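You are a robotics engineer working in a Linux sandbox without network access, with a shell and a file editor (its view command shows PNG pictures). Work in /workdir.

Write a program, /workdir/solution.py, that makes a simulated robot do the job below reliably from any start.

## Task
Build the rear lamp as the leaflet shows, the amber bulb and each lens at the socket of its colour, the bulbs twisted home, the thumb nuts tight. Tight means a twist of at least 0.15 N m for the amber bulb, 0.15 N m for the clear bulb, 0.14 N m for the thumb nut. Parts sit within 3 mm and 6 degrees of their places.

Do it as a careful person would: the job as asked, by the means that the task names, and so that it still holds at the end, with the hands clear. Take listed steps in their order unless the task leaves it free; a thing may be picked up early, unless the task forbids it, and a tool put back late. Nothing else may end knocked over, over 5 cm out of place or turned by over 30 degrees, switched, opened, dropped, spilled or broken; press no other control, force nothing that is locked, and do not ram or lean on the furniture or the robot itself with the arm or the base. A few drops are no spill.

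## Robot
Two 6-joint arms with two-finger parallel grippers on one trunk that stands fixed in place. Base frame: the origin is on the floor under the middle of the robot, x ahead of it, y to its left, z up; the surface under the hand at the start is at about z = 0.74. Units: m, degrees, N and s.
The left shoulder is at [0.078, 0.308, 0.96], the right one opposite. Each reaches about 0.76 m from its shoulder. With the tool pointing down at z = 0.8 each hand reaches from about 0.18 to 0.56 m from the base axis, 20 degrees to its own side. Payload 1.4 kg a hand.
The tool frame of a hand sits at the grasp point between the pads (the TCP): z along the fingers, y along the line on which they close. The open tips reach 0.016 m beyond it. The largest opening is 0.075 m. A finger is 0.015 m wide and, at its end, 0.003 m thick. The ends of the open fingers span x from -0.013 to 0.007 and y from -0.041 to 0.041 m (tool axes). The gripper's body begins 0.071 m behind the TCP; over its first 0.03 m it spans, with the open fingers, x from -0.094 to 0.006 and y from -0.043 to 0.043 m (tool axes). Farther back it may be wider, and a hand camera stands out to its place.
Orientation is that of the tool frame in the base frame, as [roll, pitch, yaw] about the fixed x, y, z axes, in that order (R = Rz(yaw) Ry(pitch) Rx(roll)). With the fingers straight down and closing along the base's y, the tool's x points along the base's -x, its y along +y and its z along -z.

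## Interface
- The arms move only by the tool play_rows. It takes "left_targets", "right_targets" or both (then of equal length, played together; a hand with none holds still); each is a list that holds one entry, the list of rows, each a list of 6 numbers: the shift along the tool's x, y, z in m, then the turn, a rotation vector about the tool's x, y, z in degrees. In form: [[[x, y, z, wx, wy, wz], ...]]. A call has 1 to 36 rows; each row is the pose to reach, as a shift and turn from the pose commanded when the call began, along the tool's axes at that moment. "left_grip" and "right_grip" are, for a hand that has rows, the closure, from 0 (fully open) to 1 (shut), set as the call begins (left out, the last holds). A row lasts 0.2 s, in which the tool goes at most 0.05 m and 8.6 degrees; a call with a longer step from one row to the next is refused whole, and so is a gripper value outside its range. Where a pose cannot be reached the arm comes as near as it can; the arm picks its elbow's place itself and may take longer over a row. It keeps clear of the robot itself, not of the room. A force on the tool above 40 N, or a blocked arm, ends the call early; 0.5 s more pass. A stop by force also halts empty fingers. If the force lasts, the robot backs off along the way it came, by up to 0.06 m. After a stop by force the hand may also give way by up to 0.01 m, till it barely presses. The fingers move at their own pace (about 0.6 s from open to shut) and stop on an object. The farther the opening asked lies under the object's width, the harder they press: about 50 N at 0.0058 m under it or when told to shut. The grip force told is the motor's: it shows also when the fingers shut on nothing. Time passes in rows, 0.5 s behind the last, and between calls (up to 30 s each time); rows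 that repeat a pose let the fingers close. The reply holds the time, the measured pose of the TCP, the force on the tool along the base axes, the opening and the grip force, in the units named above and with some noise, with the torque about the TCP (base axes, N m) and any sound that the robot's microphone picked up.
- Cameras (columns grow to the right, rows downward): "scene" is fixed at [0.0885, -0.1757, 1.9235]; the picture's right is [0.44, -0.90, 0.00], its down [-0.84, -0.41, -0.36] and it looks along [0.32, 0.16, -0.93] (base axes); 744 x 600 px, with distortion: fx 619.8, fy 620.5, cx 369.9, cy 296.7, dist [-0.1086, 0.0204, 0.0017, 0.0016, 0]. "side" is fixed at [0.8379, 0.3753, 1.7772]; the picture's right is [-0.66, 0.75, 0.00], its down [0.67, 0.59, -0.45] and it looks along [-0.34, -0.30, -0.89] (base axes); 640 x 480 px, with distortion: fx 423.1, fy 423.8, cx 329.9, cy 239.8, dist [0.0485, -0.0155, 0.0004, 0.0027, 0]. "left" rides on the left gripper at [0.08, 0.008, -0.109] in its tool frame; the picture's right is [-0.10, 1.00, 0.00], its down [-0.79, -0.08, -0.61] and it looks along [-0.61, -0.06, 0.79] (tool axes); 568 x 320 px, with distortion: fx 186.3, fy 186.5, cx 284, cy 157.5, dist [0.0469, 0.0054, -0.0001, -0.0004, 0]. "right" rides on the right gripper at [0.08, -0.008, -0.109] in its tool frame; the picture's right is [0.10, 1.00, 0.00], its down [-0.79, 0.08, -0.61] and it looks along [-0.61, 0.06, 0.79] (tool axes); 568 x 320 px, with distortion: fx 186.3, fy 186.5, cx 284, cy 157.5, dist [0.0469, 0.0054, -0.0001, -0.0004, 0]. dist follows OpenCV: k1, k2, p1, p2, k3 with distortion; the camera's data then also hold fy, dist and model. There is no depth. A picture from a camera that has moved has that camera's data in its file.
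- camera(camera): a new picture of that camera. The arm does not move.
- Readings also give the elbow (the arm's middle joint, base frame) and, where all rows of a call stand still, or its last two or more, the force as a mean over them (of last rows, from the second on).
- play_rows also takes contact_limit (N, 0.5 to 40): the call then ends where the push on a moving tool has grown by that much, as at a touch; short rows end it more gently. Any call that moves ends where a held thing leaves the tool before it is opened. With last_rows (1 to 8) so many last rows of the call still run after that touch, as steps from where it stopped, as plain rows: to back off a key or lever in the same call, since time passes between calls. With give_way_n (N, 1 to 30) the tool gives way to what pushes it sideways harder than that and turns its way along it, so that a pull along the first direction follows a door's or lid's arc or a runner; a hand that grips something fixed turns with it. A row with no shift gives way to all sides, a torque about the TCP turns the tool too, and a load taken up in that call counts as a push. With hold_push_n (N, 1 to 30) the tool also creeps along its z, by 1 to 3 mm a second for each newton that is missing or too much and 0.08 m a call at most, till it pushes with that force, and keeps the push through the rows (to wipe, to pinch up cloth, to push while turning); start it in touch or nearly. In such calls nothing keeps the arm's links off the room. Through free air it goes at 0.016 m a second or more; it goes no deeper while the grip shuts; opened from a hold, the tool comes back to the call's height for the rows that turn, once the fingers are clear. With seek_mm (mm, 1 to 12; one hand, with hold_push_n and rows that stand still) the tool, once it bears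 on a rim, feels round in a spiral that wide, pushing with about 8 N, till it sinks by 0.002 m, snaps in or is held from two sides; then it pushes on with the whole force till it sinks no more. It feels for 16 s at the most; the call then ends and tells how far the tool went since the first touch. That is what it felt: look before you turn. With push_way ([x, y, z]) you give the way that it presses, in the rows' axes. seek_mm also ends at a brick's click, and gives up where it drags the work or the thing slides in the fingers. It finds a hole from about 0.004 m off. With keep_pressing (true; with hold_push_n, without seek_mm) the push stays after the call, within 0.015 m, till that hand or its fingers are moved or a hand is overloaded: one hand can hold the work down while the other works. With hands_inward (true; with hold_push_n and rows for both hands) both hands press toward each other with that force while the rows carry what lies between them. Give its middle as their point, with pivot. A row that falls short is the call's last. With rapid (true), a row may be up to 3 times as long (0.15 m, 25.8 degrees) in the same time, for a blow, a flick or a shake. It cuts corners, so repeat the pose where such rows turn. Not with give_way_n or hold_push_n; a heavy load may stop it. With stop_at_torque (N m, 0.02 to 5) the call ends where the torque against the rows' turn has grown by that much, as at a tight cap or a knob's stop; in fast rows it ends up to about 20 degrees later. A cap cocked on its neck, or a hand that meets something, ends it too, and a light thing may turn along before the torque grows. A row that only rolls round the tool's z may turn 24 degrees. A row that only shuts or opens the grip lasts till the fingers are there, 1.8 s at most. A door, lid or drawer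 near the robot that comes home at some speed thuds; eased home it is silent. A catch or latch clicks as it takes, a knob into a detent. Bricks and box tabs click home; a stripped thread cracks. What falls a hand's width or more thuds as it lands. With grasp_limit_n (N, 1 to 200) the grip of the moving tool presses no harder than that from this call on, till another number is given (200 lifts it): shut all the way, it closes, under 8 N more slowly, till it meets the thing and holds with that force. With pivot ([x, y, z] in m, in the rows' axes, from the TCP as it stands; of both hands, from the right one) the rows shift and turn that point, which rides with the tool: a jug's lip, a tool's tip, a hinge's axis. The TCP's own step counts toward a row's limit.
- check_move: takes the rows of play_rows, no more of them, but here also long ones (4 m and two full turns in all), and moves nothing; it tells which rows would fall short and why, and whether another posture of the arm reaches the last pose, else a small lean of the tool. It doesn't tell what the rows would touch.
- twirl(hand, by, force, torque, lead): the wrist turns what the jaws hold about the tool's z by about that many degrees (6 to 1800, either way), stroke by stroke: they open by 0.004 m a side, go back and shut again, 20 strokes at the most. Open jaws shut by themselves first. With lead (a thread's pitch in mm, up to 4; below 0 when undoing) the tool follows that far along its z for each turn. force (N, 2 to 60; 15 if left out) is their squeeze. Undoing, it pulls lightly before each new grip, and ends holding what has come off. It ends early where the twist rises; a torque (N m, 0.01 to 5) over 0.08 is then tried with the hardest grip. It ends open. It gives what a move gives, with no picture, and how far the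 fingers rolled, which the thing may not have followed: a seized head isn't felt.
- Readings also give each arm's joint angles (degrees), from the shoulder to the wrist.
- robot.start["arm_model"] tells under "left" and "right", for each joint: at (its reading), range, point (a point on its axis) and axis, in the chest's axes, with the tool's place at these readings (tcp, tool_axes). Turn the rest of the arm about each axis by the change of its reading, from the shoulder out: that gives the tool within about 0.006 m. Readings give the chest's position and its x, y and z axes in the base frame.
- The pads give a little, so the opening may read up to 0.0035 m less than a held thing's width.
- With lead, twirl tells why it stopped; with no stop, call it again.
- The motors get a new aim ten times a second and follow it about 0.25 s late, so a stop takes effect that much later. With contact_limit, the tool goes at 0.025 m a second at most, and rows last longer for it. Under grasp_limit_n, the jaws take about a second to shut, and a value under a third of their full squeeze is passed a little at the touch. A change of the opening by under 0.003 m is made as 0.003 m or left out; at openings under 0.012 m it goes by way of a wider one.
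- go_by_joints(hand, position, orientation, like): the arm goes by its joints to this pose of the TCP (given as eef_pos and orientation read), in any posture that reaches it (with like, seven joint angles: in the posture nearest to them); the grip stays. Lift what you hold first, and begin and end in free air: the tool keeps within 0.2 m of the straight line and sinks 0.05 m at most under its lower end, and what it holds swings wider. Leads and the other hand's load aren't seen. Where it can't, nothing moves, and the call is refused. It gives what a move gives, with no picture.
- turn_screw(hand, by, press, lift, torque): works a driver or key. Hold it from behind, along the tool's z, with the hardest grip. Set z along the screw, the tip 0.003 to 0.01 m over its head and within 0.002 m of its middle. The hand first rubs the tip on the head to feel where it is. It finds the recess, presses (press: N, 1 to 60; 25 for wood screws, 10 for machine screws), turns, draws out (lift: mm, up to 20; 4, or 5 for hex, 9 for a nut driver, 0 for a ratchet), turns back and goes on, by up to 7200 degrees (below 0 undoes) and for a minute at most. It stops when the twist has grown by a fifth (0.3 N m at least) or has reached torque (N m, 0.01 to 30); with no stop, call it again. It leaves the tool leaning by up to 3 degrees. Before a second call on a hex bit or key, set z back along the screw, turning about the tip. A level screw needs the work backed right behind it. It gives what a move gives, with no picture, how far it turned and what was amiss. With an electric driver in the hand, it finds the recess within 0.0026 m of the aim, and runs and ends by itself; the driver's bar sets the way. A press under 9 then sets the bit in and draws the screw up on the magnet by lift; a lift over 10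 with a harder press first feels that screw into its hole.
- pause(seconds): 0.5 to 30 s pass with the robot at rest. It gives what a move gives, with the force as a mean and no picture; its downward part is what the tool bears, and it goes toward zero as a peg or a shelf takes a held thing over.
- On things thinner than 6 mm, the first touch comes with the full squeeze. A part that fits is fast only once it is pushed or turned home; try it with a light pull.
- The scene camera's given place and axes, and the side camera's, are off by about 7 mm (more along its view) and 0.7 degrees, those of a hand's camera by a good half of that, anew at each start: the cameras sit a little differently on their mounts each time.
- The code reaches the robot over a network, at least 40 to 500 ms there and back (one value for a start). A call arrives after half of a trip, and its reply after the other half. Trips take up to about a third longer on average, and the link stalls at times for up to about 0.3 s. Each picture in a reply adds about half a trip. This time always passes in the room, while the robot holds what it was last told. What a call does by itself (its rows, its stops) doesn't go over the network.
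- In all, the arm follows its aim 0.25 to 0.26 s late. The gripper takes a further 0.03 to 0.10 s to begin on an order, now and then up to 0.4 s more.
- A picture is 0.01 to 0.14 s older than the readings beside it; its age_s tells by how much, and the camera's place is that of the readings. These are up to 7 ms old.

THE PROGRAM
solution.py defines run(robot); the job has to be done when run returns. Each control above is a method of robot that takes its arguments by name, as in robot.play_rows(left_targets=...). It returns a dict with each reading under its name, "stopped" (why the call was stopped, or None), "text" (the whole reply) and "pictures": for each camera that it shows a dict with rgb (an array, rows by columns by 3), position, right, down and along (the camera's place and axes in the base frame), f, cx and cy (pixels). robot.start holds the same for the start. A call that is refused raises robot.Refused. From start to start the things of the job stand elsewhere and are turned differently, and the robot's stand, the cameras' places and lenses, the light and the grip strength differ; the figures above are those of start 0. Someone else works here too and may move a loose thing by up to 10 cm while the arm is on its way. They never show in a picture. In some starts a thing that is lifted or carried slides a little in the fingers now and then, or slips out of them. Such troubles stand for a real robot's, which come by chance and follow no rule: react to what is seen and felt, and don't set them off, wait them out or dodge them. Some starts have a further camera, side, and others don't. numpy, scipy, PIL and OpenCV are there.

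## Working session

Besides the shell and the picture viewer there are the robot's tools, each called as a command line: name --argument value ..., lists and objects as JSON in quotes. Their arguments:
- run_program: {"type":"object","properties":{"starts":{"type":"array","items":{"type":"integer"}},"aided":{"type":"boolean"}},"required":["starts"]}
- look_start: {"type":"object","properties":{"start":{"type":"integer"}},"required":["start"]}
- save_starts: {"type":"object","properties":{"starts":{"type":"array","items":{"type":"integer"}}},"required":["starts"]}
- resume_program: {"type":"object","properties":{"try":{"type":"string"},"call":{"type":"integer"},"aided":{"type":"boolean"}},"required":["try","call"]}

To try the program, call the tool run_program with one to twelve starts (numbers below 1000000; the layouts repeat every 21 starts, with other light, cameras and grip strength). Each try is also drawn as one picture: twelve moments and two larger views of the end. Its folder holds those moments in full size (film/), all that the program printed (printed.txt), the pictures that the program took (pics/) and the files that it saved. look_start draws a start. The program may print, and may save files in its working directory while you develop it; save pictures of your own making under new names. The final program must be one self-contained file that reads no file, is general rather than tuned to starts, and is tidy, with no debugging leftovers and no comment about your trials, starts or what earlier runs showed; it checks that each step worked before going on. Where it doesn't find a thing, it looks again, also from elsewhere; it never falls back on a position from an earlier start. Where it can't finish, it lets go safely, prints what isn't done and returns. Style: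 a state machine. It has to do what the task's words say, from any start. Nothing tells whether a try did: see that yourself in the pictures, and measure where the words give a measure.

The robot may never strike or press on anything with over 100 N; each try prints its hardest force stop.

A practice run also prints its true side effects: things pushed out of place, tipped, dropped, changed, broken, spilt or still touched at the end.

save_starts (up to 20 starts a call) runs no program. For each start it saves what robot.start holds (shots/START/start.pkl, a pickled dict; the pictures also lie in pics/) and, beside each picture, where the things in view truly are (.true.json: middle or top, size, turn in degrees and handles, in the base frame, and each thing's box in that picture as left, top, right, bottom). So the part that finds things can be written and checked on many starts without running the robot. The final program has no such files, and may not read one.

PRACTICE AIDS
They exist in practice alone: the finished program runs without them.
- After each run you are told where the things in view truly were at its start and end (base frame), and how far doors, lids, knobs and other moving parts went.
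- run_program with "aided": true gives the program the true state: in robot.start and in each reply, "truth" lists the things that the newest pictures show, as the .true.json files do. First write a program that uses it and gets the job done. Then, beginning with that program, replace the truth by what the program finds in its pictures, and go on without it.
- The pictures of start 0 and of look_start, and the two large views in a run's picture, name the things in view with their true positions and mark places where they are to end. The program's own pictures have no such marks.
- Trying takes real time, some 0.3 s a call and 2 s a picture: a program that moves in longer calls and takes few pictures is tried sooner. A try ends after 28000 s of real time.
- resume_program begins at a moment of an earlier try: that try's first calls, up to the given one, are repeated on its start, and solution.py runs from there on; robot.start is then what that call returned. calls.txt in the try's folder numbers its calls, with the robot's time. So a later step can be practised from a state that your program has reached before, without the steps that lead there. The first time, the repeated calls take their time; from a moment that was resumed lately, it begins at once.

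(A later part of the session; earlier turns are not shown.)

```bash
cd /workdir && cat src/p2_shapes.py; cat exp/dev.py; cat ckl.py; cat tr.sh last.sh
```

```text
# ---------------------------------------------------------------- shapes

# How the inside of an edge differs from its outside in a picture, and in which of a view's channels that may show.
DARK, BRIGHT, BLUE, WARM, SHINY, ANY, GREY = range(7)
CHANNELS = {DARK: [0], BRIGHT: [1], BLUE: [2], WARM: [3], SHINY: [1, 2], ANY: [4, 5, 6], GREY: [7]}


def edge_set(points, steps, outward, tone):
    """Rows of: point, step along the edge, direction out of the material, tone."""
    return np.c_[points, steps, outward, np.full(len(points), tone)]


def circle(r, z, tone, x=0.0, inward=False):
    n = int(np.clip(2 * np.pi * r / (2 * MM), 16, 64))
    a = np.arange(n) * 2 * np.pi / n
    out = np.c_[np.cos(a), np.sin(a), 0 * a]
    return edge_set(out * r + (x, 0, z), np.cross(UP, out) * 2 * np.pi * r / n, -out if inward else out, tone)


class Lathe:
    """A solid of revolution about z; its profile, and that of its bore, is rows of radius and height in mm.
    Its outline shows from the height seen_from up. A clear one does not hide the other pieces of its thing."""

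    def __init__(self, profile, tone=None, rings=(), bore=None, seen_from=0, clear=False):
        self.r, self.z = np.array(profile, float).T * MM
        self.seen_from, self.clear = seen_from * MM, clear
        self.tone, self.bore = tone, bore and np.array(bore).T[::-1] * MM
        self.rings = [circle(r * MM, z * MM, t, inward=inward) for r, z, t, inward in rings]
        self.centre = np.array([0, 0, (self.z[0] + self.z[-1]) / 2])
        self.radius = np.hypot(self.r.max(), np.ptp(self.z) / 2)
        self.cloud = np.vstack([circle(r, z, 0)[::2, :3] for r, z in zip(self.r, self.z)])

    def distance(self, P):
        z, r = P[..., 2], np.hypot(P[..., 0], P[..., 1])
        side = r - np.interp(z, self.z, self.r)
        if self.bore is not None:
            side = np.maximum(side, np.interp(z, *self.bore) - r)
        return np.maximum(side, np.maximum(self.z[0] - z, z - self.z[-1]))

    def edges(self, eye):
        E = np.vstack(self.rings + (self.silhouette(eye) if self.tone is not None else []) + [np.zeros((0, 10))])
        return E[E[:, 2] >= self.seen_from]

    def silhouette(self, eye):
        faces = np.vstack([(0, -1), unit(np.c_[np.diff(self.z), -np.diff(self.r)]), (0, 1)])
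        found = []
        for i, (r, z) in enumerate(zip(self.r, self.z)):
            below, above = faces[i], faces[i + 1]
            if below[0] * above[1] - below[1] * above[0] > 0:
                E = circle(r, z, self.tone)
                sight = np.c_[E[:, 6:8] @ eye[:2] - r, np.full(len(E), eye[2] - z)]
                mean = unit(below + above)
                E[:, 6:9] = E[:, 6:9] * mean[0] + UP * mean[1]
                found.append(E[(sight @ below) * (sight @ above) < 0])
            if i + 1 < len(self.r) and above[0] > 0.05:
                c = (r - above[1] * (eye[2] - z) / above[0]) / (norm(eye[:2]) + 1e-9)
                for a in heading(eye) + np.arccos(c) * np.array([1, -1]) if abs(c) < 1 else ():
                    out = np.array([np.cos(a), np.sin(a), 0])
                    span = out * (self.r[i + 1] - r) + UP * (self.z[i + 1] - z)
                    n = int(np.ceil(norm(span) / (2 * MM)))
                    points = out * r + UP * z + np.outer((np.arange(n) + 0.5) / n, span)
                    normal = out * above[0] + UP * above[1]
                    found.append(edge_set(points, np.tile(span / n, (n, 1)), np.tile(normal, (n, 1)), self.tone))
        return found


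class Slab:
    """A plate with round corners and round holes along its length (mm). Its outline is seen at its
    top edge, unless it is covered, or where the wall faces the eye at its foot; a mirroring wall shows only the
    height seen_at."""

    def __init__(self, length, width, corner, height, tone=None, holes=(), fillet=0, seen_at=None, covered=False):
        self.half, self.covered = np.array([length, width]) / 2 * MM, covered
        self.corner, self.height, self.fillet, self.clear = corner * MM, height * MM, fillet * MM, False
        self.levels = (0, self.height) if seen_at is None else (seen_at * MM, seen_at * MM)
        self.holes = [(x * MM, r * MM) for x, r, _ in holes]
        self.centre = np.array([0, 0, self.height / 2])
        self.radius = norm(np.r_[self.half, self.height / 2])
        rim = self.outline(0 if tone is None else tone)
        self.cloud = np.vstack([rim[::3, :3], rim[::3, :3] + UP * self.height])
        self.rim = np.vstack([rim[:0 if tone is None else None]]
                             + [circle(r * MM, 0, t, x * MM, True) for x, r, t in holes if t is not None])

    def outline(self, tone):
        arc = circle(self.corner, 0, tone)
        arc = arc[np.abs(arc[:, 6:8]).min(1) > 0.01]
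        arc[:, :2] += np.sign(arc[:, 6:8]) * (self.half - self.corner)
        found = [arc]
        for axis, sign in itertools.product((0, 1), (1, -1)):
            span = 2 * (self.half[axis] - self.corner)
            n = int(np.ceil(span / (4 * MM)))
            along, out = np.eye(3)[axis], sign * np.eye(3)[1 - axis]
            points = np.outer((np.arange(n) + 0.5) / n - 0.5, along * span) + out * self.half[1 - axis]
            found.append(edge_set(points, np.tile(along * span / n, (n, 1)), np.tile(out, (n, 1)), tone))
        return np.vstack(found)

    def distance(self, P):
        d = np.abs(P[..., :2]) - (self.half - self.corner)
        side = norm(np.maximum(d, 0), axis=-1) + np.minimum(d.max(-1), 0) - self.corner
        for x, r in self.holes:
            side = np.maximum(side, r - np.hypot(P[..., 0] - x, P[..., 1]))
        side, end = side + self.fillet, np.maximum(-P[..., 2], P[..., 2] - self.height) + self.fillet
        return np.where((side > 0) & (end > 0), np.hypot(side, end), np.maximum(side, end)) - self.fillet

    def edges(self, eye):
        E = self.rim.copy()
        out, up = unit(np.c_[((eye - E[:, :3]) * E[:, 6:9]).sum(1), np.full(len(E), eye[2])]).T
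        E[:, 2] = np.where(out > 0, *self.levels) + self.fillet * (np.sign(out) - out)
        E[:, :3] += E[:, 6:9] * self.fillet * (up - 1)[:, None]
        return E[out > 0.15] if self.covered else E


PITCH, STUD_X = 74, 138
SOCKETS, STUDS = np.array([-PITCH, 0, PITCH]) * MM, np.array([-STUD_X, STUD_X]) * MM
GLOBE = 37 * MM


def openings(r, tone, stud_r=None, stud_tone=None):
    return ([(x, r, tone) for x in (-PITCH, 0, PITCH)]
            + [(x, stud_r, stud_tone) for x in (-STUD_X, STUD_X) if stud_r])


def lens_shape(tone):
    return Lathe([(33, 0), (33, 3), (29, 3.1), (27, 27), (24, 28), (23, 32), (17, 35), (6, 38)], tone)


def bulb_shape(tone):
    return Lathe([(7.5, 0), (7.5, 18), (7.7, 21), (9.6, 27), (12.2, 32.5), (13, 37), (12.3, 41.2), (10.2, 45),
                  (7, 48), (3, 49.7)], tone, seen_from=19, clear=True)


HOUSING = Slab(306, 80, 25, 30, DARK, openings(22, None), fillet=3)
SOCKET = Lathe([(11, 0), (11, 26.5)], bore=[(7.7, 0), (7.7, 26.5)],
               rings=[(11.1, 26.5, BRIGHT, False), (7.5, 26.5, BRIGHT, True)])
STUD = Lathe([(3, 33), (3, 47.5), (2, 49)], BRIGHT)
GLAND = Slab(16, 14, 2, 20)
BOWL = [(15, 0), (22, 22.9), (27, 23), (27, 32)]
BORE = [(11.5, 0), (15, 1), (22, 23), (23.5, 32)]
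RIM = [(24.4, 31.3, ANY, True), (26.9, 31.3, SHINY, False)]
REFLECTOR = Lathe(BOWL, bore=BORE, rings=RIM + [(11.2, 1, DARK, True), (13.4, 2, DARK, False)])
REFLECTOR_WALL = Lathe(BOWL, ANY, clear=True)
SEAL = Slab(306, 80, 25, 2, BLUE, openings(27.2, BLUE, 7, BLUE))
BEZEL = Slab(306, 80, 25, 6, ANY, openings(30.2, ANY, 4), seen_at=4.5)
LENS = {"amber": lens_shape(WARM), "red": lens_shape(WARM), "clear": lens_shape(ANY)}
BULB = {"amber": bulb_shape(WARM), "clear": bulb_shape(ANY)}
# A chrome cap mirrors the bench at its sides, and shows mostly by a grey stripe along its middle.
BULB_CAP = {"amber": [Lathe([(7.5, 0), (7.5, 17.5)], ANY, rings=[(7, 18, BRIGHT, False)])],
            "clear": [Lathe([(7.5, 0), (7.5, 17.5)], ANY, rings=[(7, 18, ANY, False)], clear=True)]
                     + [Lathe([(5, 2), (5, 17)], GREY)] * 2}
NUT = Lathe([(7.8, 0), (7.8, 2.95), (9.7, 3), (9.7, 13), (8.5, 14)], DARK)
# What shows reliably of these shapes in the lamp, and once the seal is on.
FITTED = {REFLECTOR: Lathe(BOWL, bore=BORE, rings=[(24.4, 31.3, BRIGHT, True), (27, 31.3, SHINY, False)])}
SEALED = {HOUSING: Slab(306, 80, 25, 30, DARK, fillet=3, covered=True),
          REFLECTOR: Lathe(BOWL, rings=[(27, 31.3, BLUE, True)]),
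          SEAL: Slab(306, 80, 25, 2, BLUE),
          BEZEL: Slab(306, 80, 25, 6, ANY, seen_at=4.5)}
BULB_BLOCK = Slab(170, 40, 4, 16, WARM, [(x, 8.5, DARK) for x in (-55, 0, 55)])
REFLECTOR_BLOCK = Slab(236, 50, 6, 8, WARM)
PEG = Lathe([(11, 8), (11, 14)])
REST_SPINE, REST_BAR = Slab(244, 30, 1, 8), Slab(9, 88, 1, 17)
LEAFLET_FOOT, LEAFLET_SHEET = Slab(4, 440, 1, 2), Slab(315, 440, 1, 2)

# A finger, level by level from its tip: z, the x of its sloping back, and its thickness (mm).
FINGER = np.array([(16, -7, 2.2), (8, -13, 3.8), (0, -19, 6), (-10, -28, 8.5), (-20, -38, 11), (-30, -47, 14.5),
                   (-40, -57, 18.5), (-50, -72, 24), (-58, -94, 28), (-71, -94, 28)]) * MM
FINGER_FRONT = 6.5 * MM
TIP = np.array([(FINGER_FRONT, 0, FINGER[0, 0]), (FINGER[0, 1], 0, FINGER[0, 0])])


def finger_corners(width, sign):
    return np.array([[(x, sign * (width / 2 + t), z) for x in (FINGER_FRONT, back) for t in (0, thick)]
                     for z, back, thick in FINGER])


@functools.cache
def gripper_cloud(millimetres):
    """Points on fingers, body and camera in the tool frame, at an opening."""
    camera = pose(rot_y(-np.arctan2(0.61, 0.79)), (0.08, 0, -0.109))
    points = [box((-94, 6), (-45, 45), (-101, -71), 15), box((-74, -14), (-30, 30), (-170, -110), 20),
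              apply(camera, box((-10, 10), (-26, 26), (-21, 0), 11)), box((0, 60), (-10, 10), (-135, -120), 20)]
    for z in np.r_[16:-12:-4, -12:-72:-10] * MM:
        back, thick = (np.interp(-z, -FINGER[:, 0], FINGER[:, k]) for k in (1, 2))
        xs = np.linspace(back, FINGER_FRONT, 4 if z > -0.02 else 7)
        points.append([(x, sign * (millimetres * MM / 2 + t), z) for x in xs for t in (0, thick) for sign in (1, -1)])
    return np.vstack(points)


class Fingers:
    """The outline that the open fingers show to their own camera, in the tool frame: up the outer edge, over the
    tip and down the inner edge, as x, distance from the pad's face and z (mm)."""
    CORNERS = np.array([(6.5, 15.1, -30), (6.5, 7.5, -12), (6.5, 5.1, 1.1), (6.5, 2.8, 14), (5.2, 3.2, 16.5),
                        (6.9, 0, 14.1), (-3.3, 0, 14.7), (-13, 0.5, 8), (-28, 1.1, -10), (-47, 2.6, -30)]) * MM
    clear = True

    def __init__(self):
        found = []
        for sign in (1, -1):
            for i, (a, b) in enumerate(itertools.pairwise((self.CORNERS + (0, OPENING / 2, 0)) * (1, sign, 1))):
                n = int(np.ceil(norm(b - a) / (2 * MM)))
                out = (1, 0, 1) if i == 4 else (0, sign if i < 4 else -sign, 0)
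                points = a + np.outer((np.arange(n) + 0.5) / n, b - a)
                found.append(edge_set(points, np.tile((b - a) / n, (n, 1)), np.tile(out, (n, 1)), DARK))
        self.outline = np.vstack(found)

    def edges(self, eye):
        return self.outline


import pickle,sys,types,time,os,traceback
np.set_printoptions(precision=1,suppress=True,linewidth=250)
LOG=open('log.txt','w')
def say(*a): print(*a,file=LOG,flush=True)
sys.modules['sol']=types.ModuleType('sol')
for _k,_v in list(globals().items()):
    if isinstance(_v,type) and _v.__module__ in(__name__,'builtins','__main__') and _k[0]!='_':
        try: _v.__module__='sol'; setattr(sys.modules['sol'],_k,_v)
        except TypeError: pass
class Counting:
    def __init__(s,robot,n=0): s.r,s.n,s.start,s.Refused,s.truth,s.t,s.last=robot,n,robot.start,robot.Refused,[],0,None
    def __getattr__(s,k):
        if k.startswith('_'): raise AttributeError(k)
        f=getattr(s.r,k)
        def g(**kw):
            s.n+=1; r=f(**kw); s.t=r.get('time_s',s.t); s.last=r
            if k=='camera': s.truth=r.get('truth') or []
            elif JOB[0] and JOB[0].hands.arm:
                h=JOB[0].hands.arm.hand; fr=sys._getframe(1); names=[]
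                while fr and len(names)<9: names.append(fr.f_code.co_name); fr=fr.f_back
                PEND.append((s.n,h,[x for x in names if x not in('g','play','follow')][:2]))
            for l in r['text'].split('\n'):
                if 'sound' in l or 'heard' in l or 'out of reach' in l: say('  !!',s.n,l[:160])
            return r
        return g
RB=[None]; JOB=[None]; PEND=[]; TR=open('trace.txt','w')
TN={'housing':'lamp housing','seal':'blue seal','bezel':'chrome bezel','reflector':'reflector bowl'}
def true_of(t):
    c=[u for u in RB[0].truth if u['name']==TN.get(t.name,t.name)]
    return min(c,key=lambda u:norm(u['centre']-t.middle())) if c else None
def terr(t):
    u=true_of(t)
    if not u: return ''
    c=np.array(u['centre'])
    if t.name=='housing': y=rad(u['yaw']); c=c+.007*np.array([np.sin(y),-np.cos(y),0]); c[2]=t.middle()[2]
    return f"e{np.round((t.middle()-c)*1e3).astype(int).tolist()}".replace(' ','')+(f"t{u['tilt']:.0f}/{deg(tilt_of(t.T)):.0f}" if u['tilt'] or tilt_of(t.T)>.03 else '')
def overlay(view,sets,k=2):
    im=cv2.resize((255*(view.rgb[...,::-1]/255.)**0.75).astype(np.uint8),None,fx=k,fy=k,interpolation=cv2.INTER_CUBIC)
    for pts,col in sets:
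        for u in pts: cv2.circle(im,tuple(np.round((u+0.5)*k-0.5).astype(int)),0,col,-1)
    return im
SEEN=[]
def flush():
    if not SEEN: return
    view=SEEN[0][0]; best={}
    for v,t,s,st,at,took in SEEN: best.setdefault(t,[]).append((s,st,at,took))
    o=[]; marks=[]
    for t,l in best.items():
        k=next((e for e in l if e[3]),None); e=k or max(l,key=lambda e:e[0].fit)
        o.append(f"{t.name.replace('reflector','refl').replace('thumb ','')}{'' if k else '?'} {l[0][0].fit:.2f}"+(f">{e[0].fit:.2f}" if e is not l[0] else f"~{max(x[0].fit for x in l[1:]):.2f}" if len(l)>1 else '')+f"/{e[0].length:.0f}{terr(t)}"); marks.append((e[2],(0,255,0) if k else (0,0,255)))
    say(f'  L{view.n}',' | '.join(o)); cv2.imwrite(f'L_{view.n}.jpg',overlay(view,marks),[1,92]); SEEN.clear()
def wrap_(cls,name,after=None,before=None):
    f=getattr(cls,name)
    def g(self,*a,**k):
        if before: before(self,*a,**k)
        r=f(self,*a,**k)
        if after: after(r,self,*a,**k)
        return r
    setattr(cls,name,g)
def _pic(v,W,eye):
    v.n=RB[0].n
wrap_(World,'picture',_pic,lambda *a:flush())
wrap_(World,'sight',lambda s,W,a,v,t,st=None:SEEN.append([v,t,s,st,Contour(v,t.features(),s.T,[p for u in W.things(t) for p in u.placed()]).at,False]))
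def _took(r,W,eye,v,t,s):
    for e in SEEN:
        if e[2] is s: e[5]=True
wrap_(World,'take_in',_took)
wrap_(Arm,'play',None,lambda *a,**k:flush())
def _rd(r,a,reply):
    if PEND and JOB[0]:
        n,h,names=PEND.pop(); PEND.clear(); H=JOB[0].world.housing
        print(n,h[0],*names,'tcp',(a.T[:3,3]-(0,0,BENCH))*1e3,'inH',apply(inv(H.T),(a.held.T if a.held else a.T)[:3,3])*1e3,'lag',deg(a.aim-a.q) if 0 else '','w',round(a.width*1e3,1),a.squeeze,a.force,round(a.moment[2],2),file=TR,flush=True)
wrap_(Arm,'read',_rd)
wrap_(World,'survey',lambda r,W,eye:say('  survey',getattr(eye,'name',None) or eye.hand,np.array(W.edges)*1e3,' | '.join(f"{t.name} {'LOST' if t.status==0 else terr(t)}" for t in W.items if t.status<2)))
def _chk(s,W,a,v,t,st=None):
    if sys._getframe(2).f_code.co_name=='check': say(f"  {'astray' if st else 'seated'} {s.fit:.2f} d{t.distance_to(s.T)*1e3:.1f} {(inv(t.T)@s.T)[:3,3]*1e3} t{deg(tilt_of(inv(t.T)@s.T)):.0f}")
_s=World.sight
def _sight(W,a,v,t,st=None):
    s=_s(W,a,v,t,st)
    if sys._getframe(1).f_code.co_name=='check': say(f"  {'astray' if st else 'seated'} {s.fit:.2f} d{t.distance_to(s.T)*1e3:.1f} {(inv(t.T)@s.T)[:3,3]*1e3} t{deg(tilt_of(inv(t.T)@s.T)):.0f}")
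    return s
World.sight=_sight
wrap_(Hands,'press',lambda r,H,p,pt,off:say('  pressed',off*1e3,r,'h %.1f'%((apply(H._low,TIP)[:,2].min()-apply(p.T,pt)[2])*1e3)))
wrap_(Hands,'rise',None,lambda H,*a:setattr(H,'_low',H.arm.T))
wrap_(Arm,'shut',lambda r,a,f:say(f'  shut {a.width*1e3:.1f} {a.squeeze} z{a.T[2,3]*1e3-740:.0f}'))
def _pick(H,p,w):
    T=p.T@w.spin@w.grip.tool; say(f'  pick {p.name} {p.middle()*1e3} {w.arm.hand} cost {w.cost:.1f} lean {deg(np.arccos(-T[2,2])):.0f} pitch {deg(np.arccos(-w.grip.tool[2,2])):.0f} -> {w.goal[:3,3]*1e3}')
wrap_(Hands,'pick_up',None,_pick)
wrap_(Hands,'pull',None,lambda H,s,p:say('  pull',s,p*1e3))
wrap_(Hands,'stir',None,lambda H,T,r:say('  stir',gap(T,H.arm.T)[:3]*1e3,H.arm.force))
def _rel(H,T,cov,parent=None):
    p=H.arm.held; say('  release',p.name,'off',(inv(T)@p.T)[:3,3]*1e3,'tilt',round(deg(tilt_of(inv(T)@p.T)),1),'F',H.arm.force)
wrap_(Hands,'let_go',None,_rel)
wrap_(Arm,'settle',lambda r,a,T,*t:say('  settled',gap(T,a.T)[:3]*1e3,RB[0].n-a._n),lambda a,T,*t:setattr(a,'_n',RB[0].n))
TQ=[]
def _fol(r,a,path,free=True):
    if sys._getframe(2).f_code.co_name=='swing':
        if not free or len(path)<3: TQ.append(round(a.moment[2]*100))
def _opn(a,w):
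    if TQ: say('  torque',*TQ,'w',round(a.width*1e3,1),'turned',round(JOB[0].item.turned)); TQ.clear()
wrap_(Arm,'follow',_fol); wrap_(Arm,'open',None,_opn)
wrap_(Hands,'turn_home',None,lambda H,p,a,pit,f,l:say('  turn',p.name,a.hand,pit,round(deg(f)),round(deg(l))))
_print=print
def print(*a,**k):
    if 'file' in k: return _print(*a,**k)
    flush(); say('  **',*a); a[0].startswith(('The lamp','Not done')) and _print(*a)
def save(J,state):
    r=RB[0]; eyes=J.world.arms+J.world.cameras
    for e in eyes: e.robot=None
    pickle.dump((J,state.name,r.n),open(f'ck_{r.n}.pkl','wb'))
    for e in eyes: e.robot=r
def upgrade(J):
    w=J.world; b=Belief(); w.__dict__.setdefault('mishaps',[]); J.__dict__.setdefault('fits_left',0)
    for t in w.items:
        if not isinstance(t,Block):
            f=type(t)(b,t.colour) if hasattr(t,'colour') else type(t)(b); t.shape,t.extras=f.shape,f.extras
            if 'details' in f.__dict__: t.details=f.details
    for t in w.blocks+list(w.rests.values()):
        for sh,_ in t.pieces(): sh.clear=False; sh.seen_from=0; sh.covered=False
def load(robot,path):
    J,state,n=pickle.load(open(path,'rb')); RB[0]=Counting(robot,n)
    for e in J.world.arms+J.world.cameras: e.robot=RB[0]
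    for a in J.world.arms: a.aim_known=a.aim_known
    upgrade(J); JOB[0]=J; return J,State[state]
def drive(J,state,until=lambda J,s:False):
    t0=time.time()
    try:
        while state is not State.END and not until(J,state):
            if state is not State.CHOOSE: save(J,state); say(f'{state.name} {J.item.name if J.item else ""} @{RB[0].n} t{RB[0].t:.0f}')
            state=J.step(state); flush()
    except Exception:
        say(traceback.format_exc()); _print(traceback.format_exc()[-600:])
    say('END',state.name,'calls',RB[0].n,'t',RB[0].t,'real',round(time.time()-t0),'cpu',round(time.process_time()),'setbacks',J.setbacks); _print('setbacks',J.setbacks)
def run(robot):
    RB[0]=Counting(robot); JOB[0]=J=Job(RB[0]); drive(J,State.START,UNTIL)
UNTIL=lambda J,s:RB[0].n>2600 or J.setbacks>14
import pickle,sys,types,glob
src=''.join(open(f).read() for f in sorted(glob.glob('/workdir/src/p*.py')))
sol=types.ModuleType('sol'); sys.modules['sol']=sol; exec(compile(src,'src','exec'),sol.__dict__); globals().update({k:v for k,v in sol.__dict__.items() if k[0]!='_'})
np.set_printoptions(precision=1,suppress=True,linewidth=200)
def ck(run,n):
    J,s,_=pickle.load(open(glob.glob(f'/workdir/runs/{run:03d}_*')[0]+f'/ck_{n}.pkl','rb')); return J,J.world

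import json,re,os
def rdir(run,start): return glob.glob(f'/workdir/runs/{run:03d}_start{start}')[0]
def cks(d): return sorted(int(re.search(r'ck_(\d+)',f).group(1)) for f in glob.glob(d+'/ck_*.pkl'))
def ckd(d,n):
    J,s,_=pickle.load(open(f'{d}/ck_{n}.pkl','rb')); upgrade(J); return J,J.world
class FakeRobot:
    def __init__(s,pic,hand): s.pic,s.hand=pic,hand
    def camera(s,camera): return {'pictures':{camera:s.pic}}
def picture(d,n):
    cams=[int(l.split()[0]) for l in open(d+'/calls.txt') if l.strip().endswith('camera')]
    fs=sorted((f for f in glob.glob(d+'/pics/*.png') if not os.path.basename(f).startswith('000')),key=lambda f:int(os.path.basename(f).split('_')[0]))
    f=fs[cams.index(n)-len(cams)]; p=json.load(open(f[:-4]+'.json')); p['rgb']=cv2.imread(f)[...,::-1]
    return p,os.path.basename(f)[:-4].split('_')[1]
def replay(d,n,k=None,width=None):
    """world at the checkpoint k (default: the last one before n), with picture n"""
    J,w=ckd(d,k if k is not None else max(c for c in cks(d) if c<n)); p,hand=picture(d,n); arm=w.arms[HANDS.index(hand)]
    arm.robot=FakeRobot(p,hand); arm.set_joints(inverse(hand,View(p).told@inv(arm.mount)))
    if width: arm.width=width
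    return J,w,arm,w.picture(arm)
def draw(view,sets,k=3,crop=None):
    im=cv2.resize((255*(view.rgb[...,::-1]/255.)**0.75).astype(np.uint8),None,fx=k,fy=k,interpolation=cv2.INTER_CUBIC)
    for pts,col in sets:
        for u in pts: cv2.circle(im,tuple(np.round((u+0.5)*k-0.5).astype(int)),1,col,-1)
    return im if crop is None else im[crop[1]*k:crop[3]*k,crop[0]*k:crop[2]*k]
def hits(w,view,thing,T):
    own=w.housing.fitted if thing is w.housing else []
    c=Contour(view,thing.features(),T,[p for t in w.things(thing,*own) for p in t.placed()]); m,f=c.match(view,2.)
    return c,m,f

_d=open('/workdir/exp/dev.py').read(); exec(_d[_d.index('def upgrade'):_d.index('def load(')])
for d in runs/$1_*; do echo $d; grep -E "^  \*\*|^END|!!|Traceback" $d/log.txt | cut -c1-150 | awk '{k=$0; gsub(/[0-9]+/,"",k); if(k==p){n++} else {if(n)print "     x"n+1; n=0; print}; p=k} END{if(n)print "    x"n+1}'; done
d=$(ls -d runs/* | tail -1); echo $d; cat $d/log.txt | cut -c1-${1:-300}
```

```bash
cd /workdir && cat ed.py && cat src/p1_geom.py | sed -n 1,95p && grep -n "locate(" src/*.py exp/dev.py
```

```text
import glob
def sub(old,new,count=1):
    hits=[f for f in glob.glob('/workdir/src/p*.py')+['/workdir/exp/dev.py'] if old in open(f).read()]
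    assert len(hits)==1,(old[:60],hits)
    s=open(hits[0]).read(); assert count==0 or s.count(old)==count,(old[:60],s.count(old))
    open(hits[0],'w').write(s.replace(old,new))
"""Builds the rear lamp: reflectors, bulbs, seal, lenses, bezel and thumb nuts, in the leaflet's order."""
import collections
import enum
import functools
import itertools

import cv2
import numpy as np
from scipy.ndimage import map_coordinates
from scipy.spatial.transform import Rotation

# ---------------------------------------------------------------- geometry

MM = 0.001
BENCH = 0.74
UP = np.array([0.0, 0.0, 1.0])
rad, deg, norm = np.radians, np.degrees, np.linalg.norm


def rot(v):
    return cv2.Rodrigues(np.asarray(v, float))[0]


def rotvec(R):
    return Rotation.from_matrix(R).as_rotvec()


def rot_x(a):
    c, s = np.cos(a), np.sin(a)
    return np.array([[1, 0, 0], [0, c, -s], [0, s, c]])


def rot_y(a):
    c, s = np.cos(a), np.sin(a)
    return np.array([[c, 0, s], [0, 1, 0], [-s, 0, c]])


def rot_z(a):
    c, s = np.cos(a), np.sin(a)
    return np.array([[c, -s, 0], [s, c, 0], [0, 0, 1]])


def pose(R=np.eye(3), p=(0, 0, 0)):
    T = np.eye(4)
    T[:3, :3], T[:3, 3] = R, p
    return T


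def shift(x=0.0, y=0.0, z=0.0):
    return pose(p=(x, y, z))


def on_bench(x, y, yaw=0.0, height=0.0):
    return pose(rot_z(yaw), (x, y, BENCH + height))


def inv(T):
    return pose(T[:3, :3].T, -T[:3, :3].T @ T[:3, 3])


def apply(T, P):
    return np.asarray(P, float) @ T[:3, :3].T + T[:3, 3]


def at_places(P, places):
    """The points P of a thing on the bench, for each row x, y, yaw of places."""
    x, y, yaw = np.moveaxis(places[..., None], -2, 0)
    c, s = np.cos(yaw), np.sin(yaw)
    return np.stack([x + c * P[:, 0] - s * P[:, 1], y + s * P[:, 0] + c * P[:, 1], 0 * x + BENCH + P[:, 2]], -1)


def moved(T, d):
    """T shifted by d[:3] and turned about its own origin by d[3:], both in base axes."""
    out = T.copy()
    out[..., :3, :3], out[..., :3, 3] = rot(d[3:]) @ T[..., :3, :3], T[..., :3, 3] + d[:3]
    return out


def gap(A, B):
    """The d for which moved(A, d) is B."""
    return np.r_[B[:3, 3] - A[:3, 3], rotvec(B[:3, :3] @ A[:3, :3].T)]


def lever(r):
    """Carries a small shift and turn to a point that lies r from its centre."""
    A = np.eye(6)
    A[:3, 3:] = [[0, r[2], -r[1]], [-r[2], 0, r[0]], [r[1], -r[0], 0]]
    return A


def unit(v):
    return v / (norm(v, axis=-1, keepdims=True) + 1e-12)


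def heading(v):
src/p3_vision.py:194:def locate(view, pieces, T0, cov, others=()):
src/p5b_world.py:145:            return locate(view, thing.features(), thing.T, cov, others)
src/p5b_world.py:146:        return locate(view, thing.features(), stance.T, cov + stance.cov, others)
src/p5b_world.py:210:        sighting = locate(view, fingers.pieces(), fingers.T, self.belief.expected(self.apparent(arm, fingers)))
```

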